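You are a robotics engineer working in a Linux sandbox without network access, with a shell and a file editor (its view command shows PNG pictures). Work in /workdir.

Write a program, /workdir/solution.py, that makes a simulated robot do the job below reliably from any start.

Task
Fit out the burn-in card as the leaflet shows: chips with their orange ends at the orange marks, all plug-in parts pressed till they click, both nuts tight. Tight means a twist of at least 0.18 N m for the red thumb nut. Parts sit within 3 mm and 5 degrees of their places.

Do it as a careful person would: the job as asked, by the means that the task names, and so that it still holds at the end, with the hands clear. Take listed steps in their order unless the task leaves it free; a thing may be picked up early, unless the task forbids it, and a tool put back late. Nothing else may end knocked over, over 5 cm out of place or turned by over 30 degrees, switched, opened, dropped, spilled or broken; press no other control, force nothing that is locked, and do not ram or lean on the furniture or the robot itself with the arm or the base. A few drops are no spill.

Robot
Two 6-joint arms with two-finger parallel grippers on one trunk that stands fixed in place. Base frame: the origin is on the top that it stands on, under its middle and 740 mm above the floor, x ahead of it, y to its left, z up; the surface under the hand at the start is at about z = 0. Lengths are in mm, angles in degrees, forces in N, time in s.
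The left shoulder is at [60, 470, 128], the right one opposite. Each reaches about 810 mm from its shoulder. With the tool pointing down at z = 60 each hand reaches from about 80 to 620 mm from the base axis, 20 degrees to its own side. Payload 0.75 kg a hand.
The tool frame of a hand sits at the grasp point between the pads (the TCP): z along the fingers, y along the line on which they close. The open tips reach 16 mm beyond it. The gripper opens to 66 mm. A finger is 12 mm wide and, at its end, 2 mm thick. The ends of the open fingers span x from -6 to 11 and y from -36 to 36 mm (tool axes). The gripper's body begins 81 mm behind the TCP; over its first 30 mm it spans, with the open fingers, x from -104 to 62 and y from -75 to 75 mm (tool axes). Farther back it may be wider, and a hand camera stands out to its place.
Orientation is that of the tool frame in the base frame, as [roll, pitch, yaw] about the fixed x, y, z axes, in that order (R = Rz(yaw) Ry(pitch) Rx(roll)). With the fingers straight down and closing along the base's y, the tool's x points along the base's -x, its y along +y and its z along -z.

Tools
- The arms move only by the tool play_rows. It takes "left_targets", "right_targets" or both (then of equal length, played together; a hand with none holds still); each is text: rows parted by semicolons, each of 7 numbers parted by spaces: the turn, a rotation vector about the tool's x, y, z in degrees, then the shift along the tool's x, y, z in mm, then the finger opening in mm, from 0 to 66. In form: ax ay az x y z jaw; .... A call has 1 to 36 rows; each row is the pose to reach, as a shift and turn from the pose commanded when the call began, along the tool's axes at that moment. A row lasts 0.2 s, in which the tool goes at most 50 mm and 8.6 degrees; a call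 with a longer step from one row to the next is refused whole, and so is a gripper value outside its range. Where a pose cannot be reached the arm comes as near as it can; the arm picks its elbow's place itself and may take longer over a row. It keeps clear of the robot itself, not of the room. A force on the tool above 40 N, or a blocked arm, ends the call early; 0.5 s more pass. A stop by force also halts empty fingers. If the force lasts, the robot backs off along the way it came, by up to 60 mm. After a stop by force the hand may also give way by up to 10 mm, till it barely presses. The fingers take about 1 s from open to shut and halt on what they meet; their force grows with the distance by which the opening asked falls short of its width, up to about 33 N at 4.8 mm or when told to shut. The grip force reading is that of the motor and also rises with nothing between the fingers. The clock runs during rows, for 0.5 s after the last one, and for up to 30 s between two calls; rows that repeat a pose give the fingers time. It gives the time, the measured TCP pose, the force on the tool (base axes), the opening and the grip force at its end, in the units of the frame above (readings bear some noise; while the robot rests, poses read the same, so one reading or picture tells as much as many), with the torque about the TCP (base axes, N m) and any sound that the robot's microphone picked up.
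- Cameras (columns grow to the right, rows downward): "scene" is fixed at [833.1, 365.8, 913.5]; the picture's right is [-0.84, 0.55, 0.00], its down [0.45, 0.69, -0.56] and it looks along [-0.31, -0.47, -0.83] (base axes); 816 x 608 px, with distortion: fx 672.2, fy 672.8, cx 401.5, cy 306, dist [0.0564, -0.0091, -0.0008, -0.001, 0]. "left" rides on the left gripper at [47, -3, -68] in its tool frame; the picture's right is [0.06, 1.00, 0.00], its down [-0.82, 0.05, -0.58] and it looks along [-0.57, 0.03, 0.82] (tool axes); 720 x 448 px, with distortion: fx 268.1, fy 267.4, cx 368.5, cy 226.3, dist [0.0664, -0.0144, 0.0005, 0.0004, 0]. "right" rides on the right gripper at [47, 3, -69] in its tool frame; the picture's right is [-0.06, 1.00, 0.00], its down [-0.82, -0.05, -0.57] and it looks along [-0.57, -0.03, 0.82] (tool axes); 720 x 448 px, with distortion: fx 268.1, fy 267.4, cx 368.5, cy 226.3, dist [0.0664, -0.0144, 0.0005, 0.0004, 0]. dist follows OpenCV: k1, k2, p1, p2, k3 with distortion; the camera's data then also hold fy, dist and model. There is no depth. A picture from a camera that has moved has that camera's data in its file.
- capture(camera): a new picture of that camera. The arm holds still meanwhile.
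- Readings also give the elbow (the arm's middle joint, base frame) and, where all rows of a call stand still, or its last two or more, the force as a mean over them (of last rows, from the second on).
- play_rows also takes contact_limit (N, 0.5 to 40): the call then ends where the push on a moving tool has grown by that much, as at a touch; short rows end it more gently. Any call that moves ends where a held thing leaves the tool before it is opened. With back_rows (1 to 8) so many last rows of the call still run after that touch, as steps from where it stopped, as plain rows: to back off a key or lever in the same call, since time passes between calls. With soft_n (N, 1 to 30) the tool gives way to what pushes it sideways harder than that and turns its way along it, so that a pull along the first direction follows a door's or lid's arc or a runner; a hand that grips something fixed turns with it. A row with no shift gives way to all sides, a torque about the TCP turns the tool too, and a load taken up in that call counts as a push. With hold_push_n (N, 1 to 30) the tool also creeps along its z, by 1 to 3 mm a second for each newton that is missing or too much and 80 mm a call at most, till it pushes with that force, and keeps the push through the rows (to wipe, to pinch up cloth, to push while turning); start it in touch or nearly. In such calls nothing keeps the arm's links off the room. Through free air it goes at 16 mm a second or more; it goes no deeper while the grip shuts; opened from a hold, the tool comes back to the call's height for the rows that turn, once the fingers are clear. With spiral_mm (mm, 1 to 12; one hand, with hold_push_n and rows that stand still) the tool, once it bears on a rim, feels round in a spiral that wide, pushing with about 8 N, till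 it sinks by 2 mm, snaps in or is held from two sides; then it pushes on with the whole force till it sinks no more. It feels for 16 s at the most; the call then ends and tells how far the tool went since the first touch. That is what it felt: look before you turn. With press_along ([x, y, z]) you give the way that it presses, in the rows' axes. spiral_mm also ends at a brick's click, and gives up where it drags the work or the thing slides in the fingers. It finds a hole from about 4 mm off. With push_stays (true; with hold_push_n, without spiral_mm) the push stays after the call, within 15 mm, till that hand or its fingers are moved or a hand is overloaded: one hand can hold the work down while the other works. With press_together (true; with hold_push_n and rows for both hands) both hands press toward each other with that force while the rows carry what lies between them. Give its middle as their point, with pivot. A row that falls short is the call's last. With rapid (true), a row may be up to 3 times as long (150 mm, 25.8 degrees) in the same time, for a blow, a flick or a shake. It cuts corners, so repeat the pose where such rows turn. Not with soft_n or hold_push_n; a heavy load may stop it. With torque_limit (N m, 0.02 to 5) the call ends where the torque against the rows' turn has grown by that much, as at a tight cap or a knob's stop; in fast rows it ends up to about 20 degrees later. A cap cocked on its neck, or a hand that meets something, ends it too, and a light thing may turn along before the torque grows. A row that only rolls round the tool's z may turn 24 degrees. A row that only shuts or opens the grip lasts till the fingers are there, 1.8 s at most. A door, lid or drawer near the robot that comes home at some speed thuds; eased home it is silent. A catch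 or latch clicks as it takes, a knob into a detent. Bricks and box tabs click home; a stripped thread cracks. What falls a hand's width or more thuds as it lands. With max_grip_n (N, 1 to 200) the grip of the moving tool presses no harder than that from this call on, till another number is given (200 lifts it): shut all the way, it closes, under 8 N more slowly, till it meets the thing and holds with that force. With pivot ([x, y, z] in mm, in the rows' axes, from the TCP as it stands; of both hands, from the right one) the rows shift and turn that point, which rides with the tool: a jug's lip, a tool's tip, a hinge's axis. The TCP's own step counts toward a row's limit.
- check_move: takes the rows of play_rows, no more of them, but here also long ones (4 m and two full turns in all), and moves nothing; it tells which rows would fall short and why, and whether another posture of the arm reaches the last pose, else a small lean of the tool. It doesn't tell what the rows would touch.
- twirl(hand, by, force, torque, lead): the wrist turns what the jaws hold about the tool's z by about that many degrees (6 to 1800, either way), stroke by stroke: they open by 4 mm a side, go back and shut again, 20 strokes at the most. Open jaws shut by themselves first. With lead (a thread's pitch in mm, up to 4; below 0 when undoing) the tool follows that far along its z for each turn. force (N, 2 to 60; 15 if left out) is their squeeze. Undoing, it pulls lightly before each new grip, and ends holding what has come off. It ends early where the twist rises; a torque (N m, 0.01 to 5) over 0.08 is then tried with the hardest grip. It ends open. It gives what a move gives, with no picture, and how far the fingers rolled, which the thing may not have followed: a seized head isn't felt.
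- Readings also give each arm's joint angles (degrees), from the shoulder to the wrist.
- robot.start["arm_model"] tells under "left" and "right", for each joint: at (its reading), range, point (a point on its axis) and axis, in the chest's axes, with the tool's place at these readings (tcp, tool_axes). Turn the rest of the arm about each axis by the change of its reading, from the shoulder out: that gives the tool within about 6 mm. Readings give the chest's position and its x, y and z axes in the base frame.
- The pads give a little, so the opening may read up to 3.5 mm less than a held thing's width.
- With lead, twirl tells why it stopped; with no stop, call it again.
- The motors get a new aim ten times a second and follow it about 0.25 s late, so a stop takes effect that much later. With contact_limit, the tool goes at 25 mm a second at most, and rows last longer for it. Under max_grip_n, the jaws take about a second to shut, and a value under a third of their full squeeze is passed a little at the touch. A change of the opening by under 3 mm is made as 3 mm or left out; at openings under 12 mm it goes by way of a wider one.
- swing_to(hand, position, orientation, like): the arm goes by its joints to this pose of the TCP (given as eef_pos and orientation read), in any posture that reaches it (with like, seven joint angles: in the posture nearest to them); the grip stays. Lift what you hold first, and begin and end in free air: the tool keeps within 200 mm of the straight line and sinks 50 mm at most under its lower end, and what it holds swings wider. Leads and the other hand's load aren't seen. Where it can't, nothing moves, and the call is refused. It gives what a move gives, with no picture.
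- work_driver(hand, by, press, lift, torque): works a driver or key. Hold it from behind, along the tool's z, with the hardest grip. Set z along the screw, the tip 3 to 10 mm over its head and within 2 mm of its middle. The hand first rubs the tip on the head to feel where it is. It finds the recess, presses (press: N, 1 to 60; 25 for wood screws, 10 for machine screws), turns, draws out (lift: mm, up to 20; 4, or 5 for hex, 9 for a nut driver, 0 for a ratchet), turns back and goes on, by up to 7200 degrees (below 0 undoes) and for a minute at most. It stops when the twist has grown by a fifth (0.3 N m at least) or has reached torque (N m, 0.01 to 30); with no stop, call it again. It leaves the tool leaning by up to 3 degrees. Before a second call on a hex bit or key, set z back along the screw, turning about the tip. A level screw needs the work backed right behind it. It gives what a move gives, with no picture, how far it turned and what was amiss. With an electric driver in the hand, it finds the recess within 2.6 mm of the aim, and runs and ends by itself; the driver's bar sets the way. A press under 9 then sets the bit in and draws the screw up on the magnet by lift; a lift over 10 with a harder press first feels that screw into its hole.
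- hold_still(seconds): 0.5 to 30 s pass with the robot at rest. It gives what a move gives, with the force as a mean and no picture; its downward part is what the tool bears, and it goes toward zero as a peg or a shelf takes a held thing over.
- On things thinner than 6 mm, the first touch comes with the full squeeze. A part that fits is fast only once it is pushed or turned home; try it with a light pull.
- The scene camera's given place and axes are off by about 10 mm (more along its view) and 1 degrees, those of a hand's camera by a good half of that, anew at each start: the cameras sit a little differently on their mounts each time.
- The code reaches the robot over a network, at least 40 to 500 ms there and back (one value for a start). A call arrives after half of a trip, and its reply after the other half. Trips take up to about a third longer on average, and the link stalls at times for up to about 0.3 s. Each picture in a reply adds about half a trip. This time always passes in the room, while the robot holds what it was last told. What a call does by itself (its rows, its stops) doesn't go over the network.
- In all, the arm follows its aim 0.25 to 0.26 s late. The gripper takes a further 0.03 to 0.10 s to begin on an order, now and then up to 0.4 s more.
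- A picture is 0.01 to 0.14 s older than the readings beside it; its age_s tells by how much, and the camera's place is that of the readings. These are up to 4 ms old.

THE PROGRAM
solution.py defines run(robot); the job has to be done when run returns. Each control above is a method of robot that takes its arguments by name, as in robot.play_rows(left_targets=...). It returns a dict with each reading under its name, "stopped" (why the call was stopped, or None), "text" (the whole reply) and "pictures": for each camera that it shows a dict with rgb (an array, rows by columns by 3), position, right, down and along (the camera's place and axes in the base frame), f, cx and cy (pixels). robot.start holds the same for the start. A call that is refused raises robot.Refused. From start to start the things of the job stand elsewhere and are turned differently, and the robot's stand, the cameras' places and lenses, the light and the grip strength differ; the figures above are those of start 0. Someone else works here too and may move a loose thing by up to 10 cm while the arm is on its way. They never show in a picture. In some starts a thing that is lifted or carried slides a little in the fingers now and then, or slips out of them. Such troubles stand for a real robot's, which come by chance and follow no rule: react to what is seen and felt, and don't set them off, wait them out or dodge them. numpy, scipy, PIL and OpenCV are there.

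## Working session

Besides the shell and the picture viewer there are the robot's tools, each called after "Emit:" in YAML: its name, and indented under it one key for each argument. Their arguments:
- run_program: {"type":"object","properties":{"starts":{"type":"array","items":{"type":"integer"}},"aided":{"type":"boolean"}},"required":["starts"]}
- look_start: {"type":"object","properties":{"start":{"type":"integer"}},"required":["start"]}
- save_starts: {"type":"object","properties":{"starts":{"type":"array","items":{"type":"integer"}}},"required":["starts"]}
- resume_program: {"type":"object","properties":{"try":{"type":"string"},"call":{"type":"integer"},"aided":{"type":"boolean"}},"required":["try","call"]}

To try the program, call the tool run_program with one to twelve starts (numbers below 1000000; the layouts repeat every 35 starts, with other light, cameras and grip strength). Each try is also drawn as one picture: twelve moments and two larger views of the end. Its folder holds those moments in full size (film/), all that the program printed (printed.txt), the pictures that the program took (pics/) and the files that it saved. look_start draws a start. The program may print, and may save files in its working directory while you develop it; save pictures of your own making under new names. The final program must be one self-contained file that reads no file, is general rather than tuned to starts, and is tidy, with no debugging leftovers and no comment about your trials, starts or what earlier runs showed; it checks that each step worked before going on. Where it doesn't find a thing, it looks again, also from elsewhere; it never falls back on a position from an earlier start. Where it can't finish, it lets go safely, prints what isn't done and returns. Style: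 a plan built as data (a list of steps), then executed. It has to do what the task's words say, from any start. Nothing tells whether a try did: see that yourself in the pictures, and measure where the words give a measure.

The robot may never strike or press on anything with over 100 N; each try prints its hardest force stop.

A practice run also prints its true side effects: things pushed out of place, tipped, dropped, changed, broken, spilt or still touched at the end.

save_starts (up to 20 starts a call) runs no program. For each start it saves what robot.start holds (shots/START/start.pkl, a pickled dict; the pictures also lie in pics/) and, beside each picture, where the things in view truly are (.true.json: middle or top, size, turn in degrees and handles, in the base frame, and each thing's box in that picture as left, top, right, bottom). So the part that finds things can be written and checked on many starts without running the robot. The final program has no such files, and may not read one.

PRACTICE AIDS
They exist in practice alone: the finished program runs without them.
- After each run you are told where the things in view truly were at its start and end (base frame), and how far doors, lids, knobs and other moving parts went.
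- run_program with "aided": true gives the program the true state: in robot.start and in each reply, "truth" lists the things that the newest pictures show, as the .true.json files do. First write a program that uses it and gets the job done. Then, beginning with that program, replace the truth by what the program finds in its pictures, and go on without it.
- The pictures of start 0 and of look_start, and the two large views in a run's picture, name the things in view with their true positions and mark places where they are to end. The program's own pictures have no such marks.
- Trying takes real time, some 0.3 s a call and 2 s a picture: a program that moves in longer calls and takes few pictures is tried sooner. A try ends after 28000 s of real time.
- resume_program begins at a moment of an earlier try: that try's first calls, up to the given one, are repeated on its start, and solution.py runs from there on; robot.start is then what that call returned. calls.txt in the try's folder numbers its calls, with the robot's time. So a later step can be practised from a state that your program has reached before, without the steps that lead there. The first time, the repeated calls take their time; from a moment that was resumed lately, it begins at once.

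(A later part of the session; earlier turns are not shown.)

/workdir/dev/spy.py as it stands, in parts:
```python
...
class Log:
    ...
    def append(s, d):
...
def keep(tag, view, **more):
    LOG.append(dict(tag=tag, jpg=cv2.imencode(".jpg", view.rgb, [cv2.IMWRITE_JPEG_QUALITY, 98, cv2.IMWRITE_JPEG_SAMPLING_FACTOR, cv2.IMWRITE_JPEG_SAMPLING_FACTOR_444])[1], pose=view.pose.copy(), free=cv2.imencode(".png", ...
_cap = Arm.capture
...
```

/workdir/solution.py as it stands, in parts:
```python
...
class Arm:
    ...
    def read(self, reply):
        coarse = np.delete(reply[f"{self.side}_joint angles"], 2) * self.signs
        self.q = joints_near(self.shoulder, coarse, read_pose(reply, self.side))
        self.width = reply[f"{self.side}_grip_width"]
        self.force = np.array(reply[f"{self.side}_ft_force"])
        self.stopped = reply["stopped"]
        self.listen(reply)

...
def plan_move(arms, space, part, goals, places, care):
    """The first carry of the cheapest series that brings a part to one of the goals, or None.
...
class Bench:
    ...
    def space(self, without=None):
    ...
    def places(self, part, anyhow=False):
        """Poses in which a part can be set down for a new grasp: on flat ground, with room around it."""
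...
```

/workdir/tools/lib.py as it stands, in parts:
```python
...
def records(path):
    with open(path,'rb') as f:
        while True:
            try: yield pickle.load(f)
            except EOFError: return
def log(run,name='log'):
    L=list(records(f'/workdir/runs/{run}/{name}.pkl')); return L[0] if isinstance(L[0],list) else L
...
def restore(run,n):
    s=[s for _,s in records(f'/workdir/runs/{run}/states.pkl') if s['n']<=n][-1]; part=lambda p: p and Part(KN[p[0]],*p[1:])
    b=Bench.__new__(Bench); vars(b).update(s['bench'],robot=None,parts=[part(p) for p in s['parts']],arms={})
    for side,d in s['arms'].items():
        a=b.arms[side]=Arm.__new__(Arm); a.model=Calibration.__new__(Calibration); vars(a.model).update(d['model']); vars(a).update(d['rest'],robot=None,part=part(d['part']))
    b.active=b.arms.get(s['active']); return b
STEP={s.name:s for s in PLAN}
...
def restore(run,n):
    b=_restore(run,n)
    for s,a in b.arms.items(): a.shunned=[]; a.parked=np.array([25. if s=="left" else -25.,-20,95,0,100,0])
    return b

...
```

```bash
cd /workdir; cat > build.sh <<'EOF'
#!/bin/bash
cd /workdir
if [ -n "$1" ]; then cat src/[0-9]*.py dev/spy.py > solution.py; for f in "$@"; do cat dev/$f.py >> solution.py; done
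else cat src/[0-9]*.py | grep -v "LOG.append" | python -c "import re,sys; print(re.sub(r'\n{4,}','\n\n\n',sys.stdin.read()).rstrip())" > solution.py; fi
python -m py_compile solution.py && wc -l solution.py
python tools/lint.py
EOF
./build.sh; cp -r src src_bak033; grep -n -i "start [0-9]\|trial\|earlier run\|debug\|truth\|TODO\|open(\|print(\|pickle\|LOG\b" solution.py; awk 'length>135' solution.py | wc -l; awk '{ if (length>m) m=length } END {print m}' solution.py
python - <<'EOF'
import ast
t=ast.parse(open('/workdir/solution.py').read())
for f in ast.walk(t):
    if isinstance(f,ast.FunctionDef):
        st={n.id for n in ast.walk(f) if isinstance(n,ast.Name) and isinstance(n.ctx,ast.Store)}|{a.arg for a in f.args.args}
        ld={n.id for n in ast.walk(f) if isinstance(n,ast.Name) and isinstance(n.ctx,ast.Load)}
        u=[x for x in st-ld if x not in('_','self')]
        if u: print(f.name,f.lineno,u)
src=open('/workdir/solution.py').read()
import re
for n in t.body:
    for name in ([n.name] if isinstance(n,(ast.FunctionDef,ast.ClassDef)) else [x.id for x in ast.walk(n) if isinstance(x,ast.Name) and isinstance(x.ctx,ast.Store)] if isinstance(n,ast.Assign) else []):
        if len(re.findall(r'\b'+name+r'\b',src))<2: print('once',name)
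    if isinstance(n,ast.ClassDef):
        for m in n.body:
            if isinstance(m,ast.FunctionDef) and len(re.findall(r'\b'+m.name+r'\b',src))<2: print('once',n.name,m.name)
EOF
```

```text
2749 solution.py
undefined {} attrs {'ravel': 726}
unused []
174:    logs = np.log(rgb + 8)
461:    shade: float = None  # tells drab kinds apart: the log of their brightness against the ground
1204:    paleness = np.log(view.smooth.min(2) + 15) - np.clip(colour_lead(view, 1, [0]) / .2, 0, 1)
1270:    return ramp(abs(np.log((np.median(inside) + 8) / (ground + 8)) - kind.shade), .2 if kind.shade > -.5 else .55, 1.2)
1419:    inked = np.log(cv2.GaussianBlur(view.sample(view.project(points)), (0, 0), 1) + 20) @ np.float32(ink)
1950:    for score, part in sorted(found, key=lambda item: -item[0] - .06 * np.log(item[1].kind.size.prod())):
2745:            print(f"{step}: {mishap}")
2749:    print("Not done: " + "; ".join(map(str, undone)) if undone else "The card is fitted out.")
6
147
once Kind __post_init__
once Step __str__
```

```bash
cd /workdir/tools; cat > a_.py <<'EOF'
from lib import *
for run,name in (('032_start129','U4'),('032_start154','J2'),('033_start186','J2')):
    st=STEP[name]; n=[s['n'] for k,s in records(f'/workdir/runs/{run}/states.pkl') if k==str(st)][0]
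    b=restore(run,n); part=[p for p in b.parts if not p.site and p.kind is st.kind][0]; part.pose=[d for d in log(run) if d['tag']=='move' and d['n']>n][0]['pose']
    for k in range(6):
        t=time.time(); mv=plan_move(list(b.arms.values()),b.space(part),part,b.card@st.seat@part.kind.equals,b.places(part),1.); print(run,mv and (mv.arm.side,mv.width,round(float(mv.cost),1),mv.place[:3,3],mv.final),round(time.time()-t))
        if not mv or mv.final: break
        part.pose=mv.place
EOF
python a_.py; ls /workdir/resume.txt; md5sum /workdir/solution.py
```

```text
032_start129 ('right', np.float64(25.5), 5.7, array([335. , -67. ,   6.3]), False) 2
032_start129 ('left', np.float64(34.0), 4.3, array([410.92, -39.25,  30.6 ]), True) 0
032_start154 ('left', np.float64(24.0), 6.6, array([369.  , -85.  ,   6.33]), False) 6
032_start154 ('right', np.float64(26.0), 4.7, array([ 412.  , -373.  ,   14.33]), False) 1
032_start154 ('right', np.float64(24.0), 3.3, array([565.16, -46.76,  38.  ]), True) 0
033_start186 ('left', np.float64(24.0), 6.6, array([462., 180.,  21.]), False) 6
033_start186 ('left', np.float64(13.0), 3.9, array([355., -66.,  13.]), False) 6
033_start186 ('right', np.float64(24.0), 2.4, array([ 542., -412.,   21.]), False) 1
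033_start186 ('right', np.float64(24.0), 1.3, array([547.88, -91.09,  38.  ]), True) 0
481b6b61877ae83fb6be47d934533cda  /workdir/solution.pyls: cannot access '/workdir/resume.txt': No such file or directory
```

Emit:
run_program:
  starts: [1001,1002,1003,1004,1005,1006,1007,1008,1009,1010,1011,1012]

```text
start 1001: the program ran to its end; ended at 3853 s after 1964 calls; force stops 0; side effects: none; picture: runs/034_start1001/film.png
truly, at the start (base frame, mm): burn-in card middle [475.0, -120.0, 46.0], turned 90.0 degrees; heat sink middle [499.0, -543.0, 22.0], turned 89.0 degrees; heat sink middle [500.0, -477.0, 22.0], turned 89.0 degrees; heat sink middle [647.0, -468.0, 25.0], turned 117.0 degrees; heat sink middle [487.0, -380.0, 22.0], turned -12.0 degrees; clamp bar middle [383.0, 201.0, 21.0], turned 91.0 degrees; chip carrier middle [617.0, -540.0, 16.0], turned -77.0 degrees; chip carrier middle [559.0, -467.0, 16.0], turned -137.0 degrees; chip carrier middle [621.0, -404.0, 16.0], turned 138.0 degrees; chip carrier middle [562.0, -401.0, 16.0], turned -27.0 degrees; yellow load module middle [304.0, -415.0, 9.0], turned -156.0 degrees; red load module middle [415.0, -466.0, 17.0], turned -68.0 degrees; white load module middle [390.0, -357.0, 17.0], turned -27.0 degrees; blue load module middle [378.0, -441.0, 17.0], turned 73.0 degrees; orange fuse holder middle [448.0, 215.0, 15.0], turned -18.0 degrees; orange fuse holder middle [424.0, 318.0, 15.0], turned 159.0 degrees
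truly, at the end (base frame, mm): burn-in card middle [471.0, -116.0, 46.0], turned 92.0 degrees; heat sink middle [414.0, -43.0, 48.0], turned -89.0 degrees; heat sink middle [417.0, -143.0, 48.0], turned -88.0 degrees; heat sink middle [416.0, -93.0, 48.0], turned -88.0 degrees; heat sink middle [419.0, -193.0, 48.0], turned 92.0 degrees; clamp bar middle [416.0, -118.0, 67.0], turned -88.0 degrees; yellow load module middle [482.0, -191.0, 39.0], turned 92.0 degrees; red load module middle [480.0, -141.0, 39.0], turned 92.0 degrees; white load module middle [478.0, -91.0, 39.0], turned 92.0 degrees; blue load module middle [477.0, -41.0, 39.0], turned -89.0 degrees; orange fuse holder middle [539.0, -214.0, 38.0], turned -88.0 degrees; orange fuse holder middle [537.0, -172.0, 38.0], turned 92.0 degrees; black shorting plug middle [536.0, -122.0, 38.0], turned -88.0 degrees; black shorting plug middle [534.0, -80.0, 38.0], turned -88.0 degrees; grey relay middle [533.0, -20.0, 42.0], turned -88.0 degrees; red thumb nut middle [420.0, -236.0, 80.0], turned -102.0 degrees
heat sink at the top of U1: the right arm was stopped: stopped in row 10 (right hand): the held thing left the tool; the commanded pose is now the measured one
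check the heat sinks: a heat sink has shifted
run the nut at S2 down: the hand does not keep its place at the nut
The card is fitted out.

start 1002: the program ran to its end; ended at 3055 s after 1907 calls; force stops 0; side effects: none; picture: runs/034_start1002/film.png
truly, at the start (base frame, mm): burn-in card middle [425.0, -70.0, 46.0], turned 90.0 degrees; heat sink middle [426.0, -507.0, 25.0], turned -170.0 degrees; heat sink middle [586.0, -276.0, 25.0], turned -102.0 degrees; heat sink middle [431.0, -309.0, 22.0], turned -38.0 degrees; heat sink middle [445.0, -414.0, 22.0], turned -55.0 degrees; clamp bar middle [330.0, 240.0, 21.0], turned 90.0 degrees; chip carrier middle [554.0, -483.0, 16.0], turned 46.0 degrees; chip carrier middle [503.0, -264.0, 16.0], turned -65.0 degrees; chip carrier middle [518.0, -327.0, 16.0], turned 159.0 degrees; chip carrier middle [366.0, -475.0, 16.0], turned 160.0 degrees; yellow load module middle [347.0, -387.0, 17.0], turned 29.0 degrees; red load module middle [235.0, -443.0, 9.0], turned 140.0 degrees; white load module middle [226.0, -367.0, 9.0], turned -141.0 degrees; blue load module middle [317.0, -344.0, 17.0], turned -102.0 degrees; orange fuse holder middle [510.0, 128.0, 15.0], turned 29.0 degrees; orange fuse holder middle [463.0, 156.0, 15.0], turned 39.0 degrees
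truly, at the end (base frame, mm): burn-in card middle [425.0, -70.0, 46.0], turned 90.0 degrees; heat sink middle [369.0, 5.0, 48.0], turned -91.0 degrees; heat sink middle [369.0, -96.0, 48.0], turned -90.0 degrees; heat sink middle [369.0, -145.0, 48.0], turned 90.0 degrees; heat sink middle [370.0, -45.0, 48.0], turned 90.0 degrees; clamp bar middle [370.0, -71.0, 67.0], turned -90.0 degrees; chip carrier middle [370.0, 5.0, 32.0], turned 90.0 degrees; yellow load module middle [433.0, -145.0, 39.0], turned 90.0 degrees; red load module middle [433.0, -95.0, 39.0], turned 90.0 degrees; white load module middle [433.0, -45.0, 39.0], turned -91.0 degrees; blue load module middle [433.0, 5.0, 39.0], turned 90.0 degrees; orange fuse holder middle [489.0, -170.0, 38.0], turned -90.0 degrees; orange fuse holder middle [489.0, -128.0, 38.0], turned 90.0 degrees; black shorting plug middle [489.0, -78.0, 38.0], turned 90.0 degrees; black shorting plug middle [489.0, -36.0, 38.0], turned 90.0 degrees; grey relay middle [488.0, 24.0, 42.0], turned 89.0 degrees
The card is fitted out.

start 1003: the program ran to its end; ended at 3247 s after 1687 calls; force stops 0; side effects: none; picture: runs/034_start1003/film.png
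truly, at the start (base frame, mm): burn-in card middle [475.0, -70.0, 46.0], turned 90.0 degrees; heat sink middle [496.0, -506.0, 25.0], turned -141.0 degrees; heat sink middle [640.0, -281.0, 25.0], turned 51.0 degrees; heat sink middle [495.0, -342.0, 22.0], turned 90.0 degrees; heat sink middle [401.0, -467.0, 22.0], turned 117.0 degrees; clamp bar middle [407.0, 257.0, 21.0], turned 88.0 degrees; chip carrier middle [516.0, -400.0, 16.0], turned -106.0 degrees; chip carrier middle [580.0, -407.0, 16.0], turned 90.0 degrees; chip carrier middle [556.0, -329.0, 16.0], turned -178.0 degrees; chip carrier middle [506.0, -280.0, 16.0], turned -169.0 degrees; yellow load module middle [354.0, -301.0, 24.0], turned 69.0 degrees; red load module middle [263.0, -374.0, 9.0], turned -1.0 degrees; white load module middle [410.0, -285.0, 22.0], turned 90.0 degrees; blue load module middle [404.0, -392.0, 17.0], turned 55.0 degrees; orange fuse holder middle [485.0, 142.0, 15.0], turned 119.0 degrees; orange fuse holder middle [566.0, 191.0, 15.0], turned 52.0 degrees
truly, at the end (base frame, mm): burn-in card middle [475.0, -70.0, 46.0], turned 90.0 degrees; heat sink middle [420.0, 5.0, 48.0], turned -90.0 degrees; heat sink middle [420.0, -95.0, 48.0], turned 90.0 degrees; heat sink middle [419.0, -146.0, 48.0], turned 90.0 degrees; heat sink middle [420.0, -45.0, 48.0], turned -90.0 degrees; clamp bar middle [420.0, -70.0, 67.0], turned -90.0 degrees; yellow load module middle [483.0, -145.0, 39.0], turned 90.0 degrees; red load module middle [483.0, -95.0, 39.0], turned -90.0 degrees; white load module middle [483.0, -45.0, 39.0], turned 90.0 degrees; blue load module middle [483.0, 5.0, 39.0], turned -90.0 degrees; orange fuse holder middle [539.0, -170.0, 38.0],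 turned -90.0 degrees; orange fuse holder middle [539.0, -128.0, 38.0], turned -90.0 degrees; black shorting plug middle [539.0, -78.0, 38.0], turned -91.0 degrees; black shorting plug middle [539.0, -37.0, 38.0], turned 90.0 degrees; grey relay middle [539.0, 24.0, 42.0], turned -89.0 degrees; red thumb nut middle [420.0, -188.0, 80.0], turned 14.0 degrees
thumb nut at S2: a part is not where it was
The card is fitted out.

start 1004: the program ran to its end; ended at 3852 s after 2073 calls; force stops 1, the hardest at 40 N; side effects: none; picture: runs/034_start1004/film.png
truly, at the start (base frame, mm): burn-in card middle [475.0, -120.0, 46.0], turned 90.0 degrees; heat sink middle [490.0, -572.0, 22.0], turned -39.0 degrees; heat sink middle [495.0, -458.0, 22.0], turned 90.0 degrees; heat sink middle [563.0, -436.0, 22.0], turned -15.0 degrees; heat sink middle [528.0, -326.0, 22.0], turned 40.0 degrees; clamp bar middle [380.0, 190.0, 21.0], turned 90.0 degrees; chip carrier middle [558.0, -526.0, 16.0], turned 3.0 degrees; chip carrier middle [620.0, -457.0, 16.0], turned 163.0 degrees; chip carrier middle [425.0, -387.0, 16.0], turned 44.0 degrees; chip carrier middle [621.0, -344.0, 16.0], turned 96.0 degrees; yellow load module middle [372.0, -339.0, 17.0], turned 108.0 degrees; red load module middle [246.0, -416.0, 9.0], turned -175.0 degrees; white load module middle [410.0, -335.0, 22.0], turned 90.0 degrees; blue load module middle [308.0, -451.0, 9.0], turned 141.0 degrees; orange fuse holder middle [539.0, 176.0, 15.0], turned -84.0 degrees; orange fuse holder middle [604.0, 97.0, 15.0], turned -23.0 degrees
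truly, at the end (base frame, mm): burn-in card middle [473.0, -122.0, 46.0], turned 89.0 degrees; heat sink middle [419.0, -45.0, 48.0], turned 89.0 degrees; heat sink middle [417.0, -146.0, 48.0], turned 89.0 degrees; heat sink middle [418.0, -95.0, 48.0], turned 89.0 degrees; heat sink middle [416.0, -196.0, 48.0], turned 89.0 degrees; clamp bar middle [417.0, -121.0, 67.0], turned -91.0 degrees; chip carrier middle [419.0, -46.0, 32.0], turned 89.0 degrees; chip carrier middle [418.0, -96.0, 32.0], turned 89.0 degrees; chip carrier middle [416.0, -196.0, 32.0], turned 89.0 degrees; chip carrier middle [417.0, -146.0, 32.0], turned 89.0 degrees; yellow load module middle [479.0, -197.0, 39.0], turned 90.0 degrees; red load module middle [480.0, -147.0, 39.0], turned -91.0 degrees; white load module middle [481.0, -97.0, 39.0], turned 89.0 degrees; blue load module middle [482.0, -47.0, 39.0], turned -91.0 degrees; orange fuse holder middle [536.0, -181.0, 38.0], turned 89.0 degrees; orange fuse holder middle [535.0, -223.0, 38.0], turned -91.0 degrees
heat sink at the top of U3: the fingers did not close on the heat sink as they should
heat sink at the top of U3: the heat sink is not where it was
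shorting plug at J1: the shorting plug does not click into J1
The card is fitted out.

start 1005: the program ran to its end; ended at 3466 s after 1917 calls; force stops 0; side effects: none; picture: runs/034_start1005/film.png
truly, at the start (base frame, mm): burn-in card middle [425.0, -20.0, 46.0], turned 90.0 degrees; heat sink middle [401.0, -424.0, 22.0], turned -4.0 degrees; heat sink middle [473.0, -246.0, 22.0], turned -115.0 degrees; heat sink middle [407.0, -303.0, 22.0], turned 69.0 degrees; heat sink middle [469.0, -434.0, 22.0], turned 133.0 degrees; clamp bar middle [335.0, 302.0, 21.0], turned 88.0 degrees; chip carrier middle [587.0, -420.0, 16.0], turned 32.0 degrees; chip carrier middle [553.0, -360.0, 16.0], turned 93.0 degrees; chip carrier middle [577.0, -309.0, 16.0], turned 152.0 degrees; chip carrier middle [547.0, -233.0, 16.0], turned 93.0 degrees; yellow load module middle [352.0, -305.0, 17.0], turned 95.0 degrees; red load module middle [265.0, -297.0, 9.0], turned 133.0 degrees; white load module middle [183.0, -367.0, 9.0], turned -179.0 degrees; blue load module middle [340.0, -252.0, 17.0], turned -61.0 degrees; orange fuse holder middle [401.0, 400.0, 15.0], turned 93.0 degrees; orange fuse holder middle [457.0, 408.0, 15.0], turned 27.0 degrees
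truly, at the end (base frame, mm): burn-in card middle [420.0, -16.0, 46.0], turned 93.0 degrees; heat sink middle [364.0, 7.0, 48.0], turned 93.0 degrees; heat sink middle [368.0, -94.0, 48.0], turned -87.0 degrees; heat sink middle [366.0, -44.0, 48.0], turned -87.0 degrees; heat sink middle [361.0, 56.0, 48.0], turned -87.0 degrees; clamp bar middle [365.0, -19.0, 67.0], turned -87.0 degrees; chip carrier middle [364.0, 6.0, 32.0], turned 93.0 degrees; chip carrier middle [366.0, -44.0, 32.0], turned 92.0 degrees; chip carrier middle [368.0, -94.0, 32.0], turned 93.0 degrees; yellow load module middle [431.0, -91.0, 39.0], turned 93.0 degrees; red load module middle [429.0, -41.0, 39.0], turned 93.0 degrees; white load module middle [427.0, 9.0, 39.0], turned -88.0 degrees; blue load module middle [424.0, 59.0, 39.0], turned -87.0 degrees; orange fuse holder middle [488.0, -113.0, 38.0], turned -87.0 degrees; orange fuse holder middle [487.0, -71.0, 38.0], turned -88.0 degrees; black shorting plug middle [484.0, -21.0, 38.0], turned 94.0 degrees
heat sink at the top of U2: the right arm was stopped: stopped in row 6 (right hand): the held thing left the tool; the commanded pose is now the measured one
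The card is fitted out.

start 1006: the program ran to its end; ended at 3180 s after 1764 calls; force stops 0; side effects: none; picture: runs/034_start1006/film.png
truly, at the start (base frame, mm): burn-in card middle [475.0, -170.0, 46.0], turned 90.0 degrees; heat sink middle [484.0, -603.0, 25.0], turned -170.0 degrees; heat sink middle [468.0, -527.0, 22.0], turned 122.0 degrees; heat sink middle [429.0, -441.0, 22.0], turned 48.0 degrees; heat sink middle [503.0, -331.0, 22.0], turned 180.0 degrees; clamp bar middle [364.0, 166.0, 21.0], turned 93.0 degrees; chip carrier middle [611.0, -577.0, 16.0], turned -73.0 degrees; chip carrier middle [580.0, -507.0, 16.0], turned 90.0 degrees; chip carrier middle [619.0, -463.0, 16.0], turned 84.0 degrees; chip carrier middle [558.0, -371.0, 16.0], turned -76.0 degrees; yellow load module middle [397.0, -501.0, 17.0], turned -58.0 degrees; red load module middle [410.0, -565.0, 22.0], turned 90.0 degrees; white load module middle [410.0, -385.0, 22.0], turned 90.0 degrees; blue load module middle [267.0, -421.0, 9.0], turned -160.0 degrees; orange fuse holder middle [513.0, 115.0, 15.0], turned 114.0 degrees; orange fuse holder middle [478.0, 66.0, 15.0], turned 18.0 degrees
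truly, at the end (base frame, mm): burn-in card middle [474.0, -170.0, 46.0], turned 90.0 degrees; heat sink middle [419.0, -95.0, 48.0], turned 90.0 degrees; heat sink middle [419.0, -145.0, 48.0], turned -90.0 degrees; heat sink middle [420.0, -195.0, 48.0], turned 90.0 degrees; heat sink middle [419.0, -245.0, 48.0], turned 90.0 degrees; clamp bar middle [419.0, -171.0, 67.0], turned 90.0 degrees; yellow load module middle [483.0, -245.0, 39.0], turned 90.0 degrees; red load module middle [483.0, -195.0, 39.0], turned -90.0 degrees; white load module middle [482.0, -145.0, 39.0], turned 91.0 degrees; blue load module middle [482.0, -95.0, 39.0], turned 91.0 degrees; orange fuse holder middle [539.0, -228.0, 38.0], turned -90.0 degrees; orange fuse holder middle [539.0, -270.0, 38.0], turned -90.0 degrees; black shorting plug middle [538.0, -178.0, 38.0], turned 91.0 degrees; black shorting plug middle [538.0, -136.0, 38.0], turned 90.0 degrees; grey relay middle [538.0, -76.0, 42.0], turned 90.0 degrees; red thumb nut middle [420.0, -288.0, 80.0], turned -163.0 degrees
The card is fitted out.

start 1007: the program ran to its end; ended at 3621 s after 1952 calls; force stops 0; side effects: none; picture: runs/034_start1007/film.png
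truly, at the start (base frame, mm): burn-in card middle [475.0, -120.0, 46.0], turned 90.0 degrees; heat sink middle [481.0, -513.0, 22.0], turned 95.0 degrees; heat sink middle [467.0, -433.0, 22.0], turned -144.0 degrees; heat sink middle [433.0, -343.0, 22.0], turned -96.0 degrees; heat sink middle [612.0, -509.0, 22.0], turned 180.0 degrees; clamp bar middle [380.0, 190.0, 21.0], turned 90.0 degrees; chip carrier middle [547.0, -533.0, 16.0], turned -12.0 degrees; chip carrier middle [580.0, -457.0, 16.0], turned 90.0 degrees; chip carrier middle [571.0, -407.0, 16.0], turned -123.0 degrees; chip carrier middle [572.0, -347.0, 16.0], turned 36.0 degrees; yellow load module middle [233.0, -399.0, 9.0], turned -110.0 degrees; red load module middle [410.0, -515.0, 22.0], turned 90.0 degrees; white load module middle [293.0, -417.0, 9.0], turned 1.0 degrees; blue load module middle [365.0, -459.0, 17.0], turned 74.0 degrees; orange fuse holder middle [536.0, 123.0, 15.0], turned -133.0 degrees; orange fuse holder middle [432.0, 206.0, 15.0], turned 65.0 degrees
truly, at the end (base frame, mm): burn-in card middle [475.0, -120.0, 46.0], turned 90.0 degrees; heat sink middle [419.0, -96.0, 48.0], turned -90.0 degrees; heat sink middle [420.0, -145.0, 48.0], turned -90.0 degrees; heat sink middle [420.0, -196.0, 48.0], turned -90.0 degrees; heat sink middle [420.0, -45.0, 48.0], turned -90.0 degrees; clamp bar middle [419.0, -120.0, 67.0], turned -90.0 degrees; yellow load module middle [483.0, -195.0, 39.0], turned 89.0 degrees; red load module middle [483.0, -145.0, 39.0], turned -90.0 degrees; white load module middle [483.0, -95.0, 39.0], turned -90.0 degrees; blue load module middle [483.0, -45.0, 39.0], turned -91.0 degrees; orange fuse holder middle [539.0, -220.0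, 38.0], turned 90.0 degrees; orange fuse holder middle [539.0, -178.0, 38.0], turned 90.0 degrees; black shorting plug middle [539.0, -128.0, 38.0], turned -89.0 degrees; black shorting plug middle [539.0, -86.0, 38.0], turned -89.0 degrees; grey relay middle [539.0, -26.0, 42.0], turned 90.0 degrees; red thumb nut middle [420.0, -238.0, 80.0], turned 11.0 degrees
The card is fitted out.

start 1008: the program ran to its end; ended at 3093 s after 1778 calls; force stops 1, the hardest at 40 N; side effects: none; picture: runs/034_start1008/film.png
truly, at the start (base frame, mm): burn-in card middle [475.0, -70.0, 46.0], turned 90.0 degrees; heat sink middle [435.0, -495.0, 22.0], turned 144.0 degrees; heat sink middle [646.0, -390.0, 25.0], turned -122.0 degrees; heat sink middle [646.0, -501.0, 25.0], turned 59.0 degrees; heat sink middle [487.0, -298.0, 22.0], turned 1.0 degrees; clamp bar middle [402.0, 245.0, 21.0], turned 94.0 degrees; chip carrier middle [540.0, -476.0, 16.0], turned -50.0 degrees; chip carrier middle [540.0, -315.0, 16.0], turned 174.0 degrees; chip carrier middle [587.0, -373.0, 16.0], turned 88.0 degrees; chip carrier middle [470.0, -409.0, 16.0], turned 0.0 degrees; yellow load module middle [417.0, -370.0, 22.0], turned 88.0 degrees; red load module middle [267.0, -348.0, 9.0], turned -70.0 degrees; white load module middle [419.0, -310.0, 22.0], turned 88.0 degrees; blue load module middle [401.0, -409.0, 17.0], turned -147.0 degrees; orange fuse holder middle [472.0, 326.0, 15.0], turned 109.0 degrees; orange fuse holder middle [461.0, 187.0, 15.0], turned 62.0 degrees
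truly, at the end (base frame, mm): burn-in card middle [475.0, -70.0, 46.0], turned 90.0 degrees; heat sink middle [419.0, -46.0, 48.0], turned -90.0 degrees; heat sink middle [420.0, -95.0, 48.0], turned -90.0 degrees; heat sink middle [419.0, 4.0, 48.0], turned 90.0 degrees; heat sink middle [420.0, -145.0, 48.0], turned 90.0 degrees; clamp bar middle [419.0, -70.0, 67.0], turned -90.0 degrees; yellow load module middle [483.0, -145.0, 39.0], turned 90.0 degrees; red load module middle [483.0, -95.0, 39.0], turned 90.0 degrees; white load module middle [483.0, -45.0, 39.0], turned 90.0 degrees; blue load module middle [483.0, 5.0, 39.0], turned -91.0 degrees; orange fuse holder middle [539.0, -128.0, 38.0], turned -89.0 degrees; orange fuse holder middle [539.0, -170.0, 38.0], turned -90.0 degrees; black shorting plug middle [539.0, -78.0, 38.0], turned 90.0 degrees; black shorting plug middle [539.0, -36.0, 38.0], turned 90.0 degrees; grey relay middle [538.0, 24.0, 42.0], turned 90.0 degrees; red thumb nut middle [420.0, -188.0, 80.0], turned 156.0 degrees
fuse holder at F2: the fuse holder is not where it was
The card is fitted out.

start 1009: the program ran to its end; ended at 2901 s after 1814 calls; force stops 1, the hardest at 40 N; side effects: none; picture: runs/034_start1009/film.png
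truly, at the start (base frame, mm): burn-in card middle [475.0, -170.0, 46.0], turned 90.0 degrees; heat sink middle [495.0, -574.0, 22.0], turned 90.0 degrees; heat sink middle [658.0, -464.0, 22.0], turned -104.0 degrees; heat sink middle [469.0, -447.0, 22.0], turned 71.0 degrees; heat sink middle [596.0, -371.0, 22.0], turned 59.0 degrees; clamp bar middle [409.0, 155.0, 21.0], turned 89.0 degrees; chip carrier middle [606.0, -558.0, 16.0], turned -91.0 degrees; chip carrier middle [574.0, -451.0, 16.0], turned -166.0 degrees; chip carrier middle [398.0, -581.0, 16.0], turned 84.0 degrees; chip carrier middle [530.0, -519.0, 16.0], turned -125.0 degrees; yellow load module middle [397.0, -500.0, 17.0], turned 24.0 degrees; red load module middle [377.0, -446.0, 17.0], turned -143.0 degrees; white load module middle [410.0, -385.0, 22.0], turned 90.0 degrees; blue load module middle [292.0, -458.0, 9.0], turned 172.0 degrees; orange fuse holder middle [561.0, 44.0, 15.0], turned 127.0 degrees; orange fuse holder middle [514.0, 105.0, 15.0], turned 109.0 degrees
truly, at the end (base frame, mm): burn-in card middle [474.0, -170.0, 46.0], turned 90.0 degrees; heat sink middle [419.0, -96.0, 48.0], turned -90.0 degrees; heat sink middle [420.0, -145.0, 48.0], turned -90.0 degrees; heat sink middle [419.0, -196.0, 48.0], turned 90.0 degrees; heat sink middle [420.0, -245.0, 48.0], turned 90.0 degrees; clamp bar middle [419.0, -170.0, 67.0], turned -90.0 degrees; yellow load module middle [483.0, -245.0, 39.0], turned 90.0 degrees; red load module middle [482.0, -195.0, 39.0], turned 90.0 degrees; white load module middle [482.0, -145.0, 39.0], turned 91.0 degrees; blue load module middle [482.0, -95.0, 39.0], turned 90.0 degrees; orange fuse holder middle [538.0, -270.0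, 38.0], turned -90.0 degrees; orange fuse holder middle [538.0, -228.0, 38.0], turned 90.0 degrees; black shorting plug middle [538.0, -178.0, 38.0], turned 90.0 degrees; black shorting plug middle [538.0, -136.0, 38.0], turned 91.0 degrees; grey relay middle [538.0, -76.0, 42.0], turned -90.0 degrees; red thumb nut middle [419.0, -288.0, 80.0], turned -134.0 degrees
chip at U2: a part is not where it was
yellow load module at R1: the right arm was stopped: stopped in row 5 (right hand): the force on the tool passed its limit at 40 N (the readings are from after the stop); the commanded pose is now the measured one
The card is fitted out.

start 1010: the program ran to its end; ended at 3134 s after 1911 calls; force stops 1, the hardest at 40 N; side effects: none; picture: runs/034_start1010/film.png
truly, at the start (base frame, mm): burn-in card middle [475.0, -170.0, 46.0], turned 90.0 degrees; heat sink middle [478.0, -554.0, 22.0], turned 150.0 degrees; heat sink middle [456.0, -465.0, 22.0], turned -101.0 degrees; heat sink middle [552.0, -388.0, 22.0], turned 101.0 degrees; heat sink middle [486.0, -362.0, 22.0], turned -115.0 degrees; clamp bar middle [380.0, 150.0, 21.0], turned 90.0 degrees; chip carrier middle [586.0, -619.0, 8.0], turned -62.0 degrees; chip carrier middle [594.0, -513.0, 16.0], turned 180.0 degrees; chip carrier middle [597.0, -447.0, 16.0], turned 159.0 degrees; chip carrier middle [614.0, -365.0, 16.0], turned 56.0 degrees; yellow load module middle [396.0, -435.0, 17.0], turned 51.0 degrees; white load module middle [328.0, -393.0, 9.0], turned -13.0 degrees; blue load module middle [392.0, -493.0, 17.0], turned -86.0 degrees; orange fuse holder middle [525.0, 117.0, 15.0], turned 93.0 degrees; orange fuse holder middle [484.0, 88.0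, 15.0], turned -76.0 degrees; black shorting plug middle [502.0, 175.0, 15.0], turned -176.0 degrees
truly, at the end (base frame, mm): burn-in card middle [474.0, -170.0, 46.0], turned 90.0 degrees; heat sink middle [418.0, -96.0, 48.0], turned -90.0 degrees; heat sink middle [419.0, -145.0, 48.0], turned -89.0 degrees; heat sink middle [418.0, -196.0, 48.0], turned 90.0 degrees; heat sink middle [419.0, -246.0, 48.0], turned -90.0 degrees; clamp bar middle [418.0, -171.0, 67.0], turned -90.0 degrees; yellow load module middle [482.0, -245.0, 39.0], turned 90.0 degrees; red load module middle [482.0, -195.0, 39.0], turned 91.0 degrees; white load module middle [482.0, -145.0, 39.0], turned -90.0 degrees; blue load module middle [481.0, -95.0, 39.0], turned -90.0 degrees; orange fuse holder middle [538.0, -228.0, 38.0], turned 91.0 degrees; orange fuse holder middle [538.0, -270.0, 38.0], turned -90.0 degrees; black shorting plug middle [538.0, -178.0, 38.0], turned 90.0 degrees; black shorting plug middle [537.0, -136.0, 38.0], turned 91.0 degrees; grey relay middle [537.0, -76.0, 42.0], turned -90.0 degrees; red thumb nut middle [420.0, -289.0, 80.0], turned -133.0 degrees
red load module at R2: no hand can get at the red load module
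The card is fitted out.

start 1011: the program ran to its end; ended at 3586 s after 1857 calls; force stops 1, the hardest at 40 N; side effects: none; picture: runs/034_start1011/film.png
truly, at the start (base frame, mm): burn-in card middle [475.0, -170.0, 46.0], turned 90.0 degrees; heat sink middle [466.0, -541.0, 22.0], turned 115.0 degrees; heat sink middle [566.0, -516.0, 22.0], turned 56.0 degrees; heat sink middle [453.0, -409.0, 22.0], turned 3.0 degrees; heat sink middle [508.0, -379.0, 22.0], turned 91.0 degrees; clamp bar middle [380.0, 140.0, 21.0], turned 90.0 degrees; chip carrier middle [597.0, -572.0, 16.0], turned 91.0 degrees; chip carrier middle [628.0, -521.0, 16.0], turned 18.0 degrees; chip carrier middle [594.0, -444.0, 16.0], turned 91.0 degrees; chip carrier middle [593.0, -380.0, 16.0], turned 91.0 degrees; yellow load module middle [299.0, -420.0, 9.0], turned -80.0 degrees; red load module middle [319.0, -491.0, 9.0], turned 97.0 degrees; white load module middle [378.0, -406.0, 17.0], turned 168.0 degrees; blue load module middle [417.0, -469.0, 17.0], turned -172.0 degrees; orange fuse holder middle [521.0, 72.0, 15.0], turned 107.0 degrees; orange fuse holder middle [440.0, 208.0, 15.0], turned -45.0 degrees
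truly, at the end (base frame, mm): burn-in card middle [474.0, -171.0, 46.0], turned 90.0 degrees; heat sink middle [419.0, -147.0, 48.0], turned -90.0 degrees; heat sink middle [418.0, -96.0, 48.0], turned 90.0 degrees; heat sink middle [419.0, -196.0, 48.0], turned 90.0 degrees; heat sink middle [419.0, -246.0, 48.0], turned -90.0 degrees; clamp bar middle [418.0, -171.0, 67.0], turned 90.0 degrees; chip carrier middle [419.0, -96.0, 32.0], turned 90.0 degrees; yellow load module middle [482.0, -246.0, 39.0], turned 90.0 degrees; red load module middle [482.0, -196.0, 39.0], turned 90.0 degrees; white load module middle [482.0, -146.0, 39.0], turned -91.0 degrees; blue load module middle [482.0, -96.0, 39.0], turned -91.0 degrees; orange fuse holder middle [538.0, -272.0, 38.0], turned 90.0 degrees; orange fuse holder middle [538.0, -230.0, 38.0], turned 90.0 degrees; black shorting plug middle [538.0, -179.0, 38.0], turned -90.0 degrees; black shorting plug middle [538.0, -137.0, 38.0], turned 90.0 degrees; grey relay middle [538.0, -77.0, 42.0], turned -90.0 degrees
heat sink at the top of U2: the heat sink is not where it was
clamp bar at the studs: the clamp bar has slid too far in the fingers
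shorting plug at J2: the shorting plug does not click into J2
shorting plug at J2: the right arm did not get where it was sent
shorting plug at J2: the right arm was stopped: stopped in row 6 (right hand): the force on the tool passed its limit at 40 N (the readings are from after the stop); the commanded pose is now the measured one
The card is fitted out.

start 1012: the program ran to its end; ended at 4152 s after 2286 calls; force stops 2, the hardest at 40 N; side effects: none; picture: runs/034_start1012/film.png
truly, at the start (base frame, mm): burn-in card middle [475.0, -70.0, 46.0], turned 90.0 degrees; heat sink middle [441.0, -342.0, 22.0], turned 51.0 degrees; heat sink middle [527.0, -384.0, 22.0], turned 148.0 degrees; heat sink middle [382.0, -525.0, 22.0], turned 178.0 degrees; heat sink middle [664.0, -381.0, 21.0], turned -88.0 degrees; clamp bar middle [389.0, 282.0, 21.0], turned 84.0 degrees; chip carrier middle [554.0, -482.0, 16.0], turned -29.0 degrees; chip carrier middle [631.0, -455.0, 16.0], turned -6.0 degrees; chip carrier middle [487.0, -447.0, 16.0], turned 143.0 degrees; chip carrier middle [586.0, -285.0, 16.0], turned 90.0 degrees; yellow load module middle [382.0, -326.0, 17.0], turned -170.0 degrees; red load module middle [406.0, -401.0, 17.0], turned 64.0 degrees; white load module middle [275.0, -427.0, 9.0], turned 46.0 degrees; blue load module middle [314.0, -357.0, 9.0], turned -103.0 degrees; orange fuse holder middle [551.0, 159.0, 15.0], turned -97.0 degrees; orange fuse holder middle [614.0, 173.0, 15.0], turned 54.0 degrees
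truly, at the end (base frame, mm): burn-in card middle [474.0, -71.0, 46.0], turned 90.0 degrees; heat sink middle [419.0, -146.0, 48.0], turned 90.0 degrees; heat sink middle [419.0, -96.0, 48.0], turned 90.0 degrees; heat sink middle [419.0, 5.0, 48.0], turned -90.0 degrees; heat sink middle [420.0, -45.0, 48.0], turned 90.0 degrees; clamp bar middle [420.0, -70.0, 67.0], turned -90.0 degrees; chip carrier middle [420.0, -46.0, 32.0], turned 90.0 degrees; chip carrier middle [420.0, 4.0, 32.0], turned 89.0 degrees; chip carrier middle [419.0, -96.0, 32.0], turned 90.0 degrees; yellow load module middle [482.0, -146.0, 39.0], turned -91.0 degrees; red load module middle [483.0, -96.0, 39.0], turned -90.0 degrees; white load module middle [483.0, -46.0, 39.0], turned -91.0 degrees; blue load module middle [483.0, 4.0, 39.0], turned 90.0 degrees; orange fuse holder middle [538.0, -171.0, 38.0], turned -91.0 degrees; orange fuse holder middle [538.0, -129.0, 38.0], turned -90.0 degrees; black shorting plug middle [538.0, -79.0, 38.0], turned 90.0 degrees
chip at U3: the chip is not where it was
chip at U3: the chip is not where it was
heat sink at the top of U2: the right arm was stopped: stopped in row 6 (right hand): the held thing left the tool; the commanded pose is now the measured one
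blue load module at R4: the left arm was stopped: stopped in row 2 (left hand): the force on the tool passed its limit at 40 N (the readings are from after the stop); the commanded pose is now the measured one
The card is fitted out.
```

```bash
cd /workdir; md5sum solution.py; wc -l solution.py; ls runs | tail -15; ls runs/034_start1001
```

```text
481b6b61877ae83fb6be47d934533cda  solution.py
2749 solution.py
033_start194
033_start197
033_start205
034_start1001
034_start1002
034_start1003
034_start1004
034_start1005
034_start1006
034_start1007
034_start1008
034_start1009
034_start1010
034_start1011
034_start1012
calls.txt
film
film.png
pics
printed.txt
solution.py
```

View /workdir/runs/034_start1004/film.png

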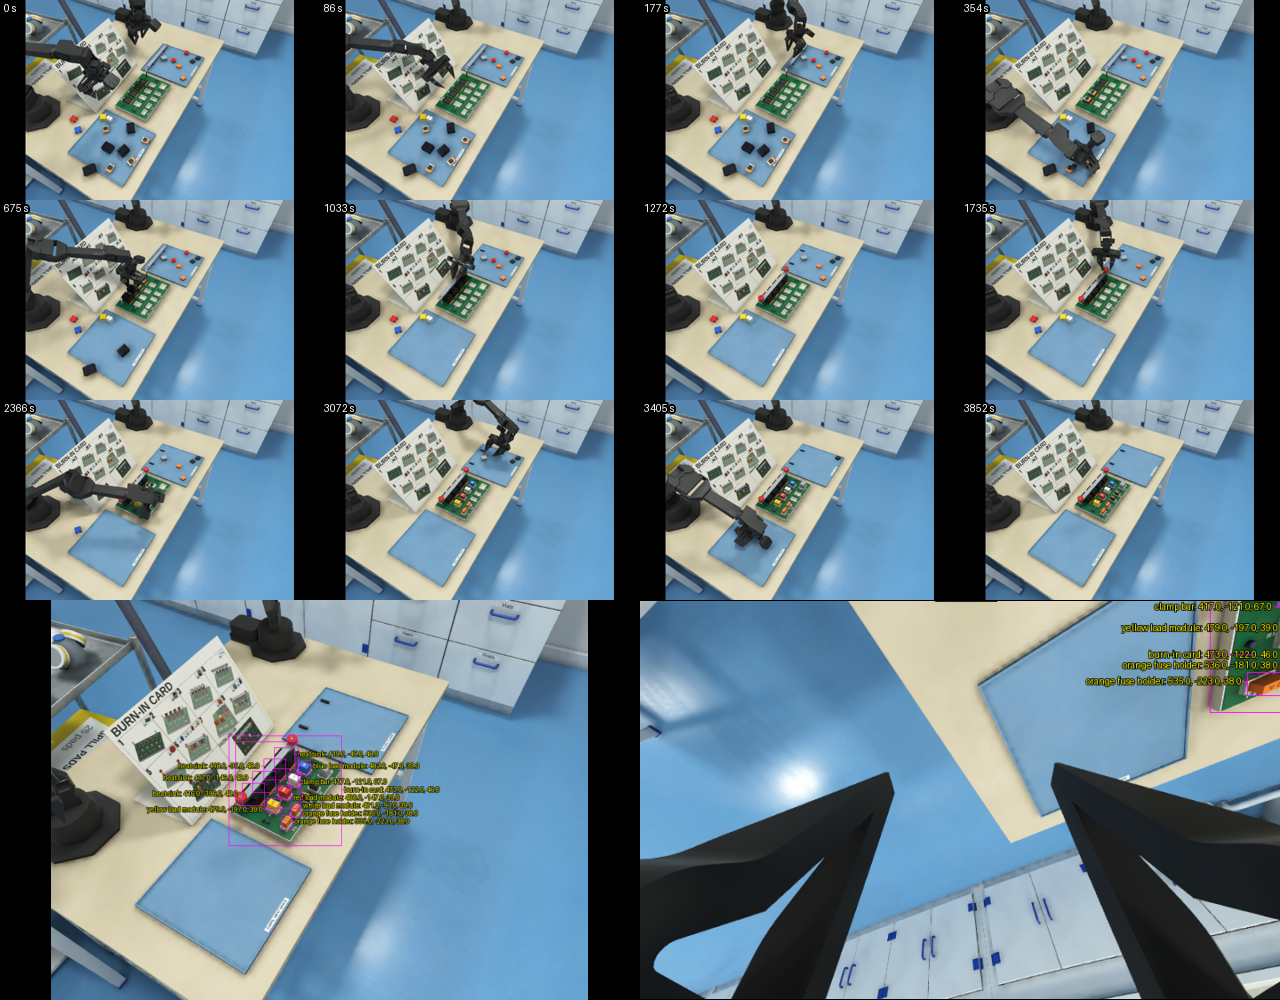

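```bash
cd /workdir; for s in 1001 1002 1003 1004 1005 1006 1007 1008 1009 1010 1011 1012; do echo "=== $s"; cat runs/034_start$s/printed.txt | cut -c1-220; tail -1 runs/034_start$s/calls.txt | cut -c1-150; done; ls runs/034_start1004/film; ls runs/034_start1004/pics | tail -8; ls start0/pics
```

```text
=== 1001
heat sink at the top of U1: the right arm was stopped: stopped in row 10 (right hand): the held thing left the tool; the commanded pose is now the measured one
check the heat sinks: a heat sink has shifted
run the nut at S2 down: the hand does not keep its place at the nut
The card is fitted out.
1964 3852.8 s play_rows
=== 1002
The card is fitted out.
1907 3055.3 s play_rows
=== 1003
thumb nut at S2: a part is not where it was
The card is fitted out.
1687 3246.5 s play_rows
=== 1004
heat sink at the top of U3: the fingers did not close on the heat sink as they should
heat sink at the top of U3: the heat sink is not where it was
shorting plug at J1: the shorting plug does not click into J1
The card is fitted out.
2073 3851.4 s play_rows
=== 1005
heat sink at the top of U2: the right arm was stopped: stopped in row 6 (right hand): the held thing left the tool; the commanded pose is now the measured one
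The card is fitted out.
1917 3465.7 s play_rows
=== 1006
The card is fitted out.
1764 3180.1 s play_rows
=== 1007
The card is fitted out.
1952 3620.7 s play_rows
=== 1008
fuse holder at F2: the fuse holder is not where it was
The card is fitted out.
1778 3092.4 s play_rows
=== 1009
chip at U2: a part is not where it was
yellow load module at R1: the right arm was stopped: stopped in row 5 (right hand): the force on the tool passed its limit at 40 N (the readings are from after the stop); the commanded pose is now the measured one
The card is fitted out.
1814 2900.6 s play_rows
=== 1010
red load module at R2: no hand can get at the red load module
The card is fitted out.
1911 3133.5 s play_rows
=== 1011
heat sink at the top of U2: the heat sink is not where it was
clamp bar at the studs: the clamp bar has slid too far in the fingers
shorting plug at J2: the shorting plug does not click into J2
shorting plug at J2: the right arm did not get where it was sent
shorting plug at J2: the right arm was stopped: stopped in row 6 (right hand): the force on the tool passed its limit at 40 N (the readings are from after the stop); the commanded pose is now the measured one
The card is fitted out.
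1857 3585.8 s play_rows
=== 1012
chip at U3: the chip is not where it was
chip at U3: the chip is not where it was
heat sink at the top of U2: the right arm was stopped: stopped in row 6 (right hand): the held thing left the tool; the commanded pose is now the measured one
blue load module at R4: the left arm was stopped: stopped in row 2 (left hand): the force on the tool passed its limit at 40 N (the readings are from after the stop); the commanded pose is now the measured one
The card is fitted out.
2286 4151.4 s play_rows
00_0s.png
01_86s.png
02_177s.png
03_354s.png
04_675s.png
05_1033s.png
06_1272s.png
07_1735s.png
08_2366s.png
09_3072s.png
10_3405s.png
11_3852s.png
828_left.json
828_left.png
864_left.json
864_left.png
940_left.json
940_left.png
997_left.json
997_left.png
000_left.json
000_left.png
000_right.json
000_right.png
000_scene.json
000_scene.png
```

```bash
cd /workdir; python3 -c "
from PIL import Image
import glob
for s in range(1001,1013):
    f=sorted(glob.glob(f'runs/034_start{s}/film/*.png'))[-1]
    print(f, Image.open(f).size)
"; for s in 1004 1002; do ls runs/034_start$s/pics/*.png | sed 's/.*\///' | sort -n | tail -6; done; sed -n 1,60p solution.py
```

```text
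runs/034_start1001/film/11_3853s.png (640, 400)
runs/034_start1002/film/11_3055s.png (640, 400)
runs/034_start1003/film/11_3247s.png (640, 400)
runs/034_start1004/film/11_3852s.png (640, 400)
runs/034_start1005/film/11_3466s.png (640, 400)
runs/034_start1006/film/11_3180s.png (640, 400)
runs/034_start1007/film/11_3621s.png (640, 400)
runs/034_start1008/film/11_3093s.png (640, 400)
runs/034_start1009/film/11_2901s.png (640, 400)
runs/034_start1010/film/11_3134s.png (640, 400)
runs/034_start1011/film/11_3586s.png (640, 400)
runs/034_start1012/film/11_4152s.png (640, 400)
2137_right.png
2139_right.png
2141_right.png
2143_right.png
2145_right.png
2147_right.png
1968_right.png
1970_right.png
1972_right.png
1974_right.png
1976_right.png
1978_right.png
"""Fits out the burn-in card: chips, heat sinks, clamp bar, thumb nuts and plug-in parts.

The card's known shape calibrates the arms and the cameras. Parts are found by colour and
measured by fitting boxes to their edges. A planner chooses hands and grasps, and turns or
passes on a part by way of the table where one grasp will not do.

Lengths are in mm, angles in degrees, and poses are 4 x 4 matrices in the base frame.
"""
import collections
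import contextlib
import copy
import functools
import itertools
from dataclasses import dataclass, field

import cv2
import numpy as np
from scipy.optimize import least_squares
from scipy.spatial.transform import Rotation


# ---------------------------------------------------------------- geometry

X, Y, Z = np.eye(3)
CORNERS = np.array(list(itertools.product((-.5, .5), repeat=3)))


def unit(v):
    return v / np.maximum(np.linalg.norm(v, axis=-1, keepdims=True), 1e-12)


def shift(x, y=None, z=None):
    """Pose(s) of a pure translation, from a vector or from three numbers."""
    v = np.asarray(x if y is None else (x, y, z), float)
    pose = np.zeros(v.shape[:-1] + (4, 4)) + np.eye(4)
    pose[..., :3, 3] = v
    return pose


def turn(axis, angle):
    """Pose(s) of a turn about axis 0, 1 or 2."""
    a = np.radians(np.asarray(angle, float))
    i, j = (axis + 1) % 3, (axis + 2) % 3
    pose = np.zeros(a.shape + (4, 4)) + np.eye(4)
    pose[..., i, i] = pose[..., j, j] = np.cos(a)
    pose[..., j, i] = np.sin(a)
    pose[..., i, j] = -np.sin(a)
    return pose


def twist(v):
    """Pose(s) from a shift and a rotation vector, six numbers each."""
    v = np.asarray(v, float)
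    pose = shift(v[..., :3])
    pose[..., :3, :3] = Rotation.from_rotvec(v[..., 3:].reshape(-1, 3), degrees=True).as_matrix().reshape(v.shape[:-1] + (3, 3))
    return pose


def untwist(pose):
    turned = Rotation.from_matrix(pose[..., :3, :3]).as_rotvec(degrees=True)
```

View /workdir/runs/034_start1004/film/11_3852s.png

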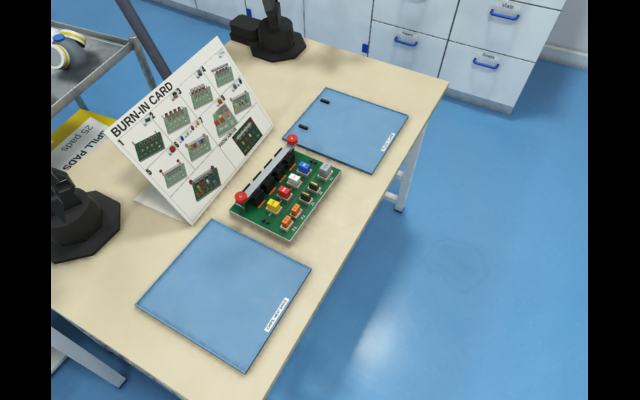

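```bash
cd /workdir; mkdir -p /tmp/chk; cat > /tmp/chk/m.py <<'E'
import cv2, glob, numpy as np
tiles=[]
for s in range(1001,1013):
    f=sorted(glob.glob(f'runs/034_start{s}/film/*.png'))[-1]
    im=cv2.imread(f)
    hsv=cv2.cvtColor(im,cv2.COLOR_BGR2HSV)
    m=((hsv[...,0]>55)&(hsv[...,0]<90)&(hsv[...,1]>120)&(hsv[...,2]>50)).astype(np.uint8)
    m=cv2.morphologyEx(m,cv2.MORPH_CLOSE,np.ones((7,7),np.uint8))
    n,l,st,c=cv2.connectedComponentsWithStats(m)
    k=1+np.argmax(st[1:,4]); x,y,w,h=st[k,:4]
    cx,cy=x+w//2,y+h//2-6
    pad=cv2.copyMakeBorder(im,100,100,100,100,cv2.BORDER_CONSTANT)
    t=pad[cy+100-68:cy+100+68,cx+100-72:cx+100+72]
    t=cv2.resize(t,None,fx=4,fy=4,interpolation=cv2.INTER_CUBIC)
    cv2.putText(t,str(s),(8,28),cv2.FONT_HERSHEY_SIMPLEX,1,(0,0,255),2)
    tiles.append(t)
for j in range(2):
    T=tiles[6*j:6*j+6]
    cv2.imwrite(f'/tmp/chk/end{j}.png',np.vstack([np.hstack(T[:3]),np.hstack(T[3:])]))
E
python3 /tmp/chk/m.py
```

```text
(no output)
```

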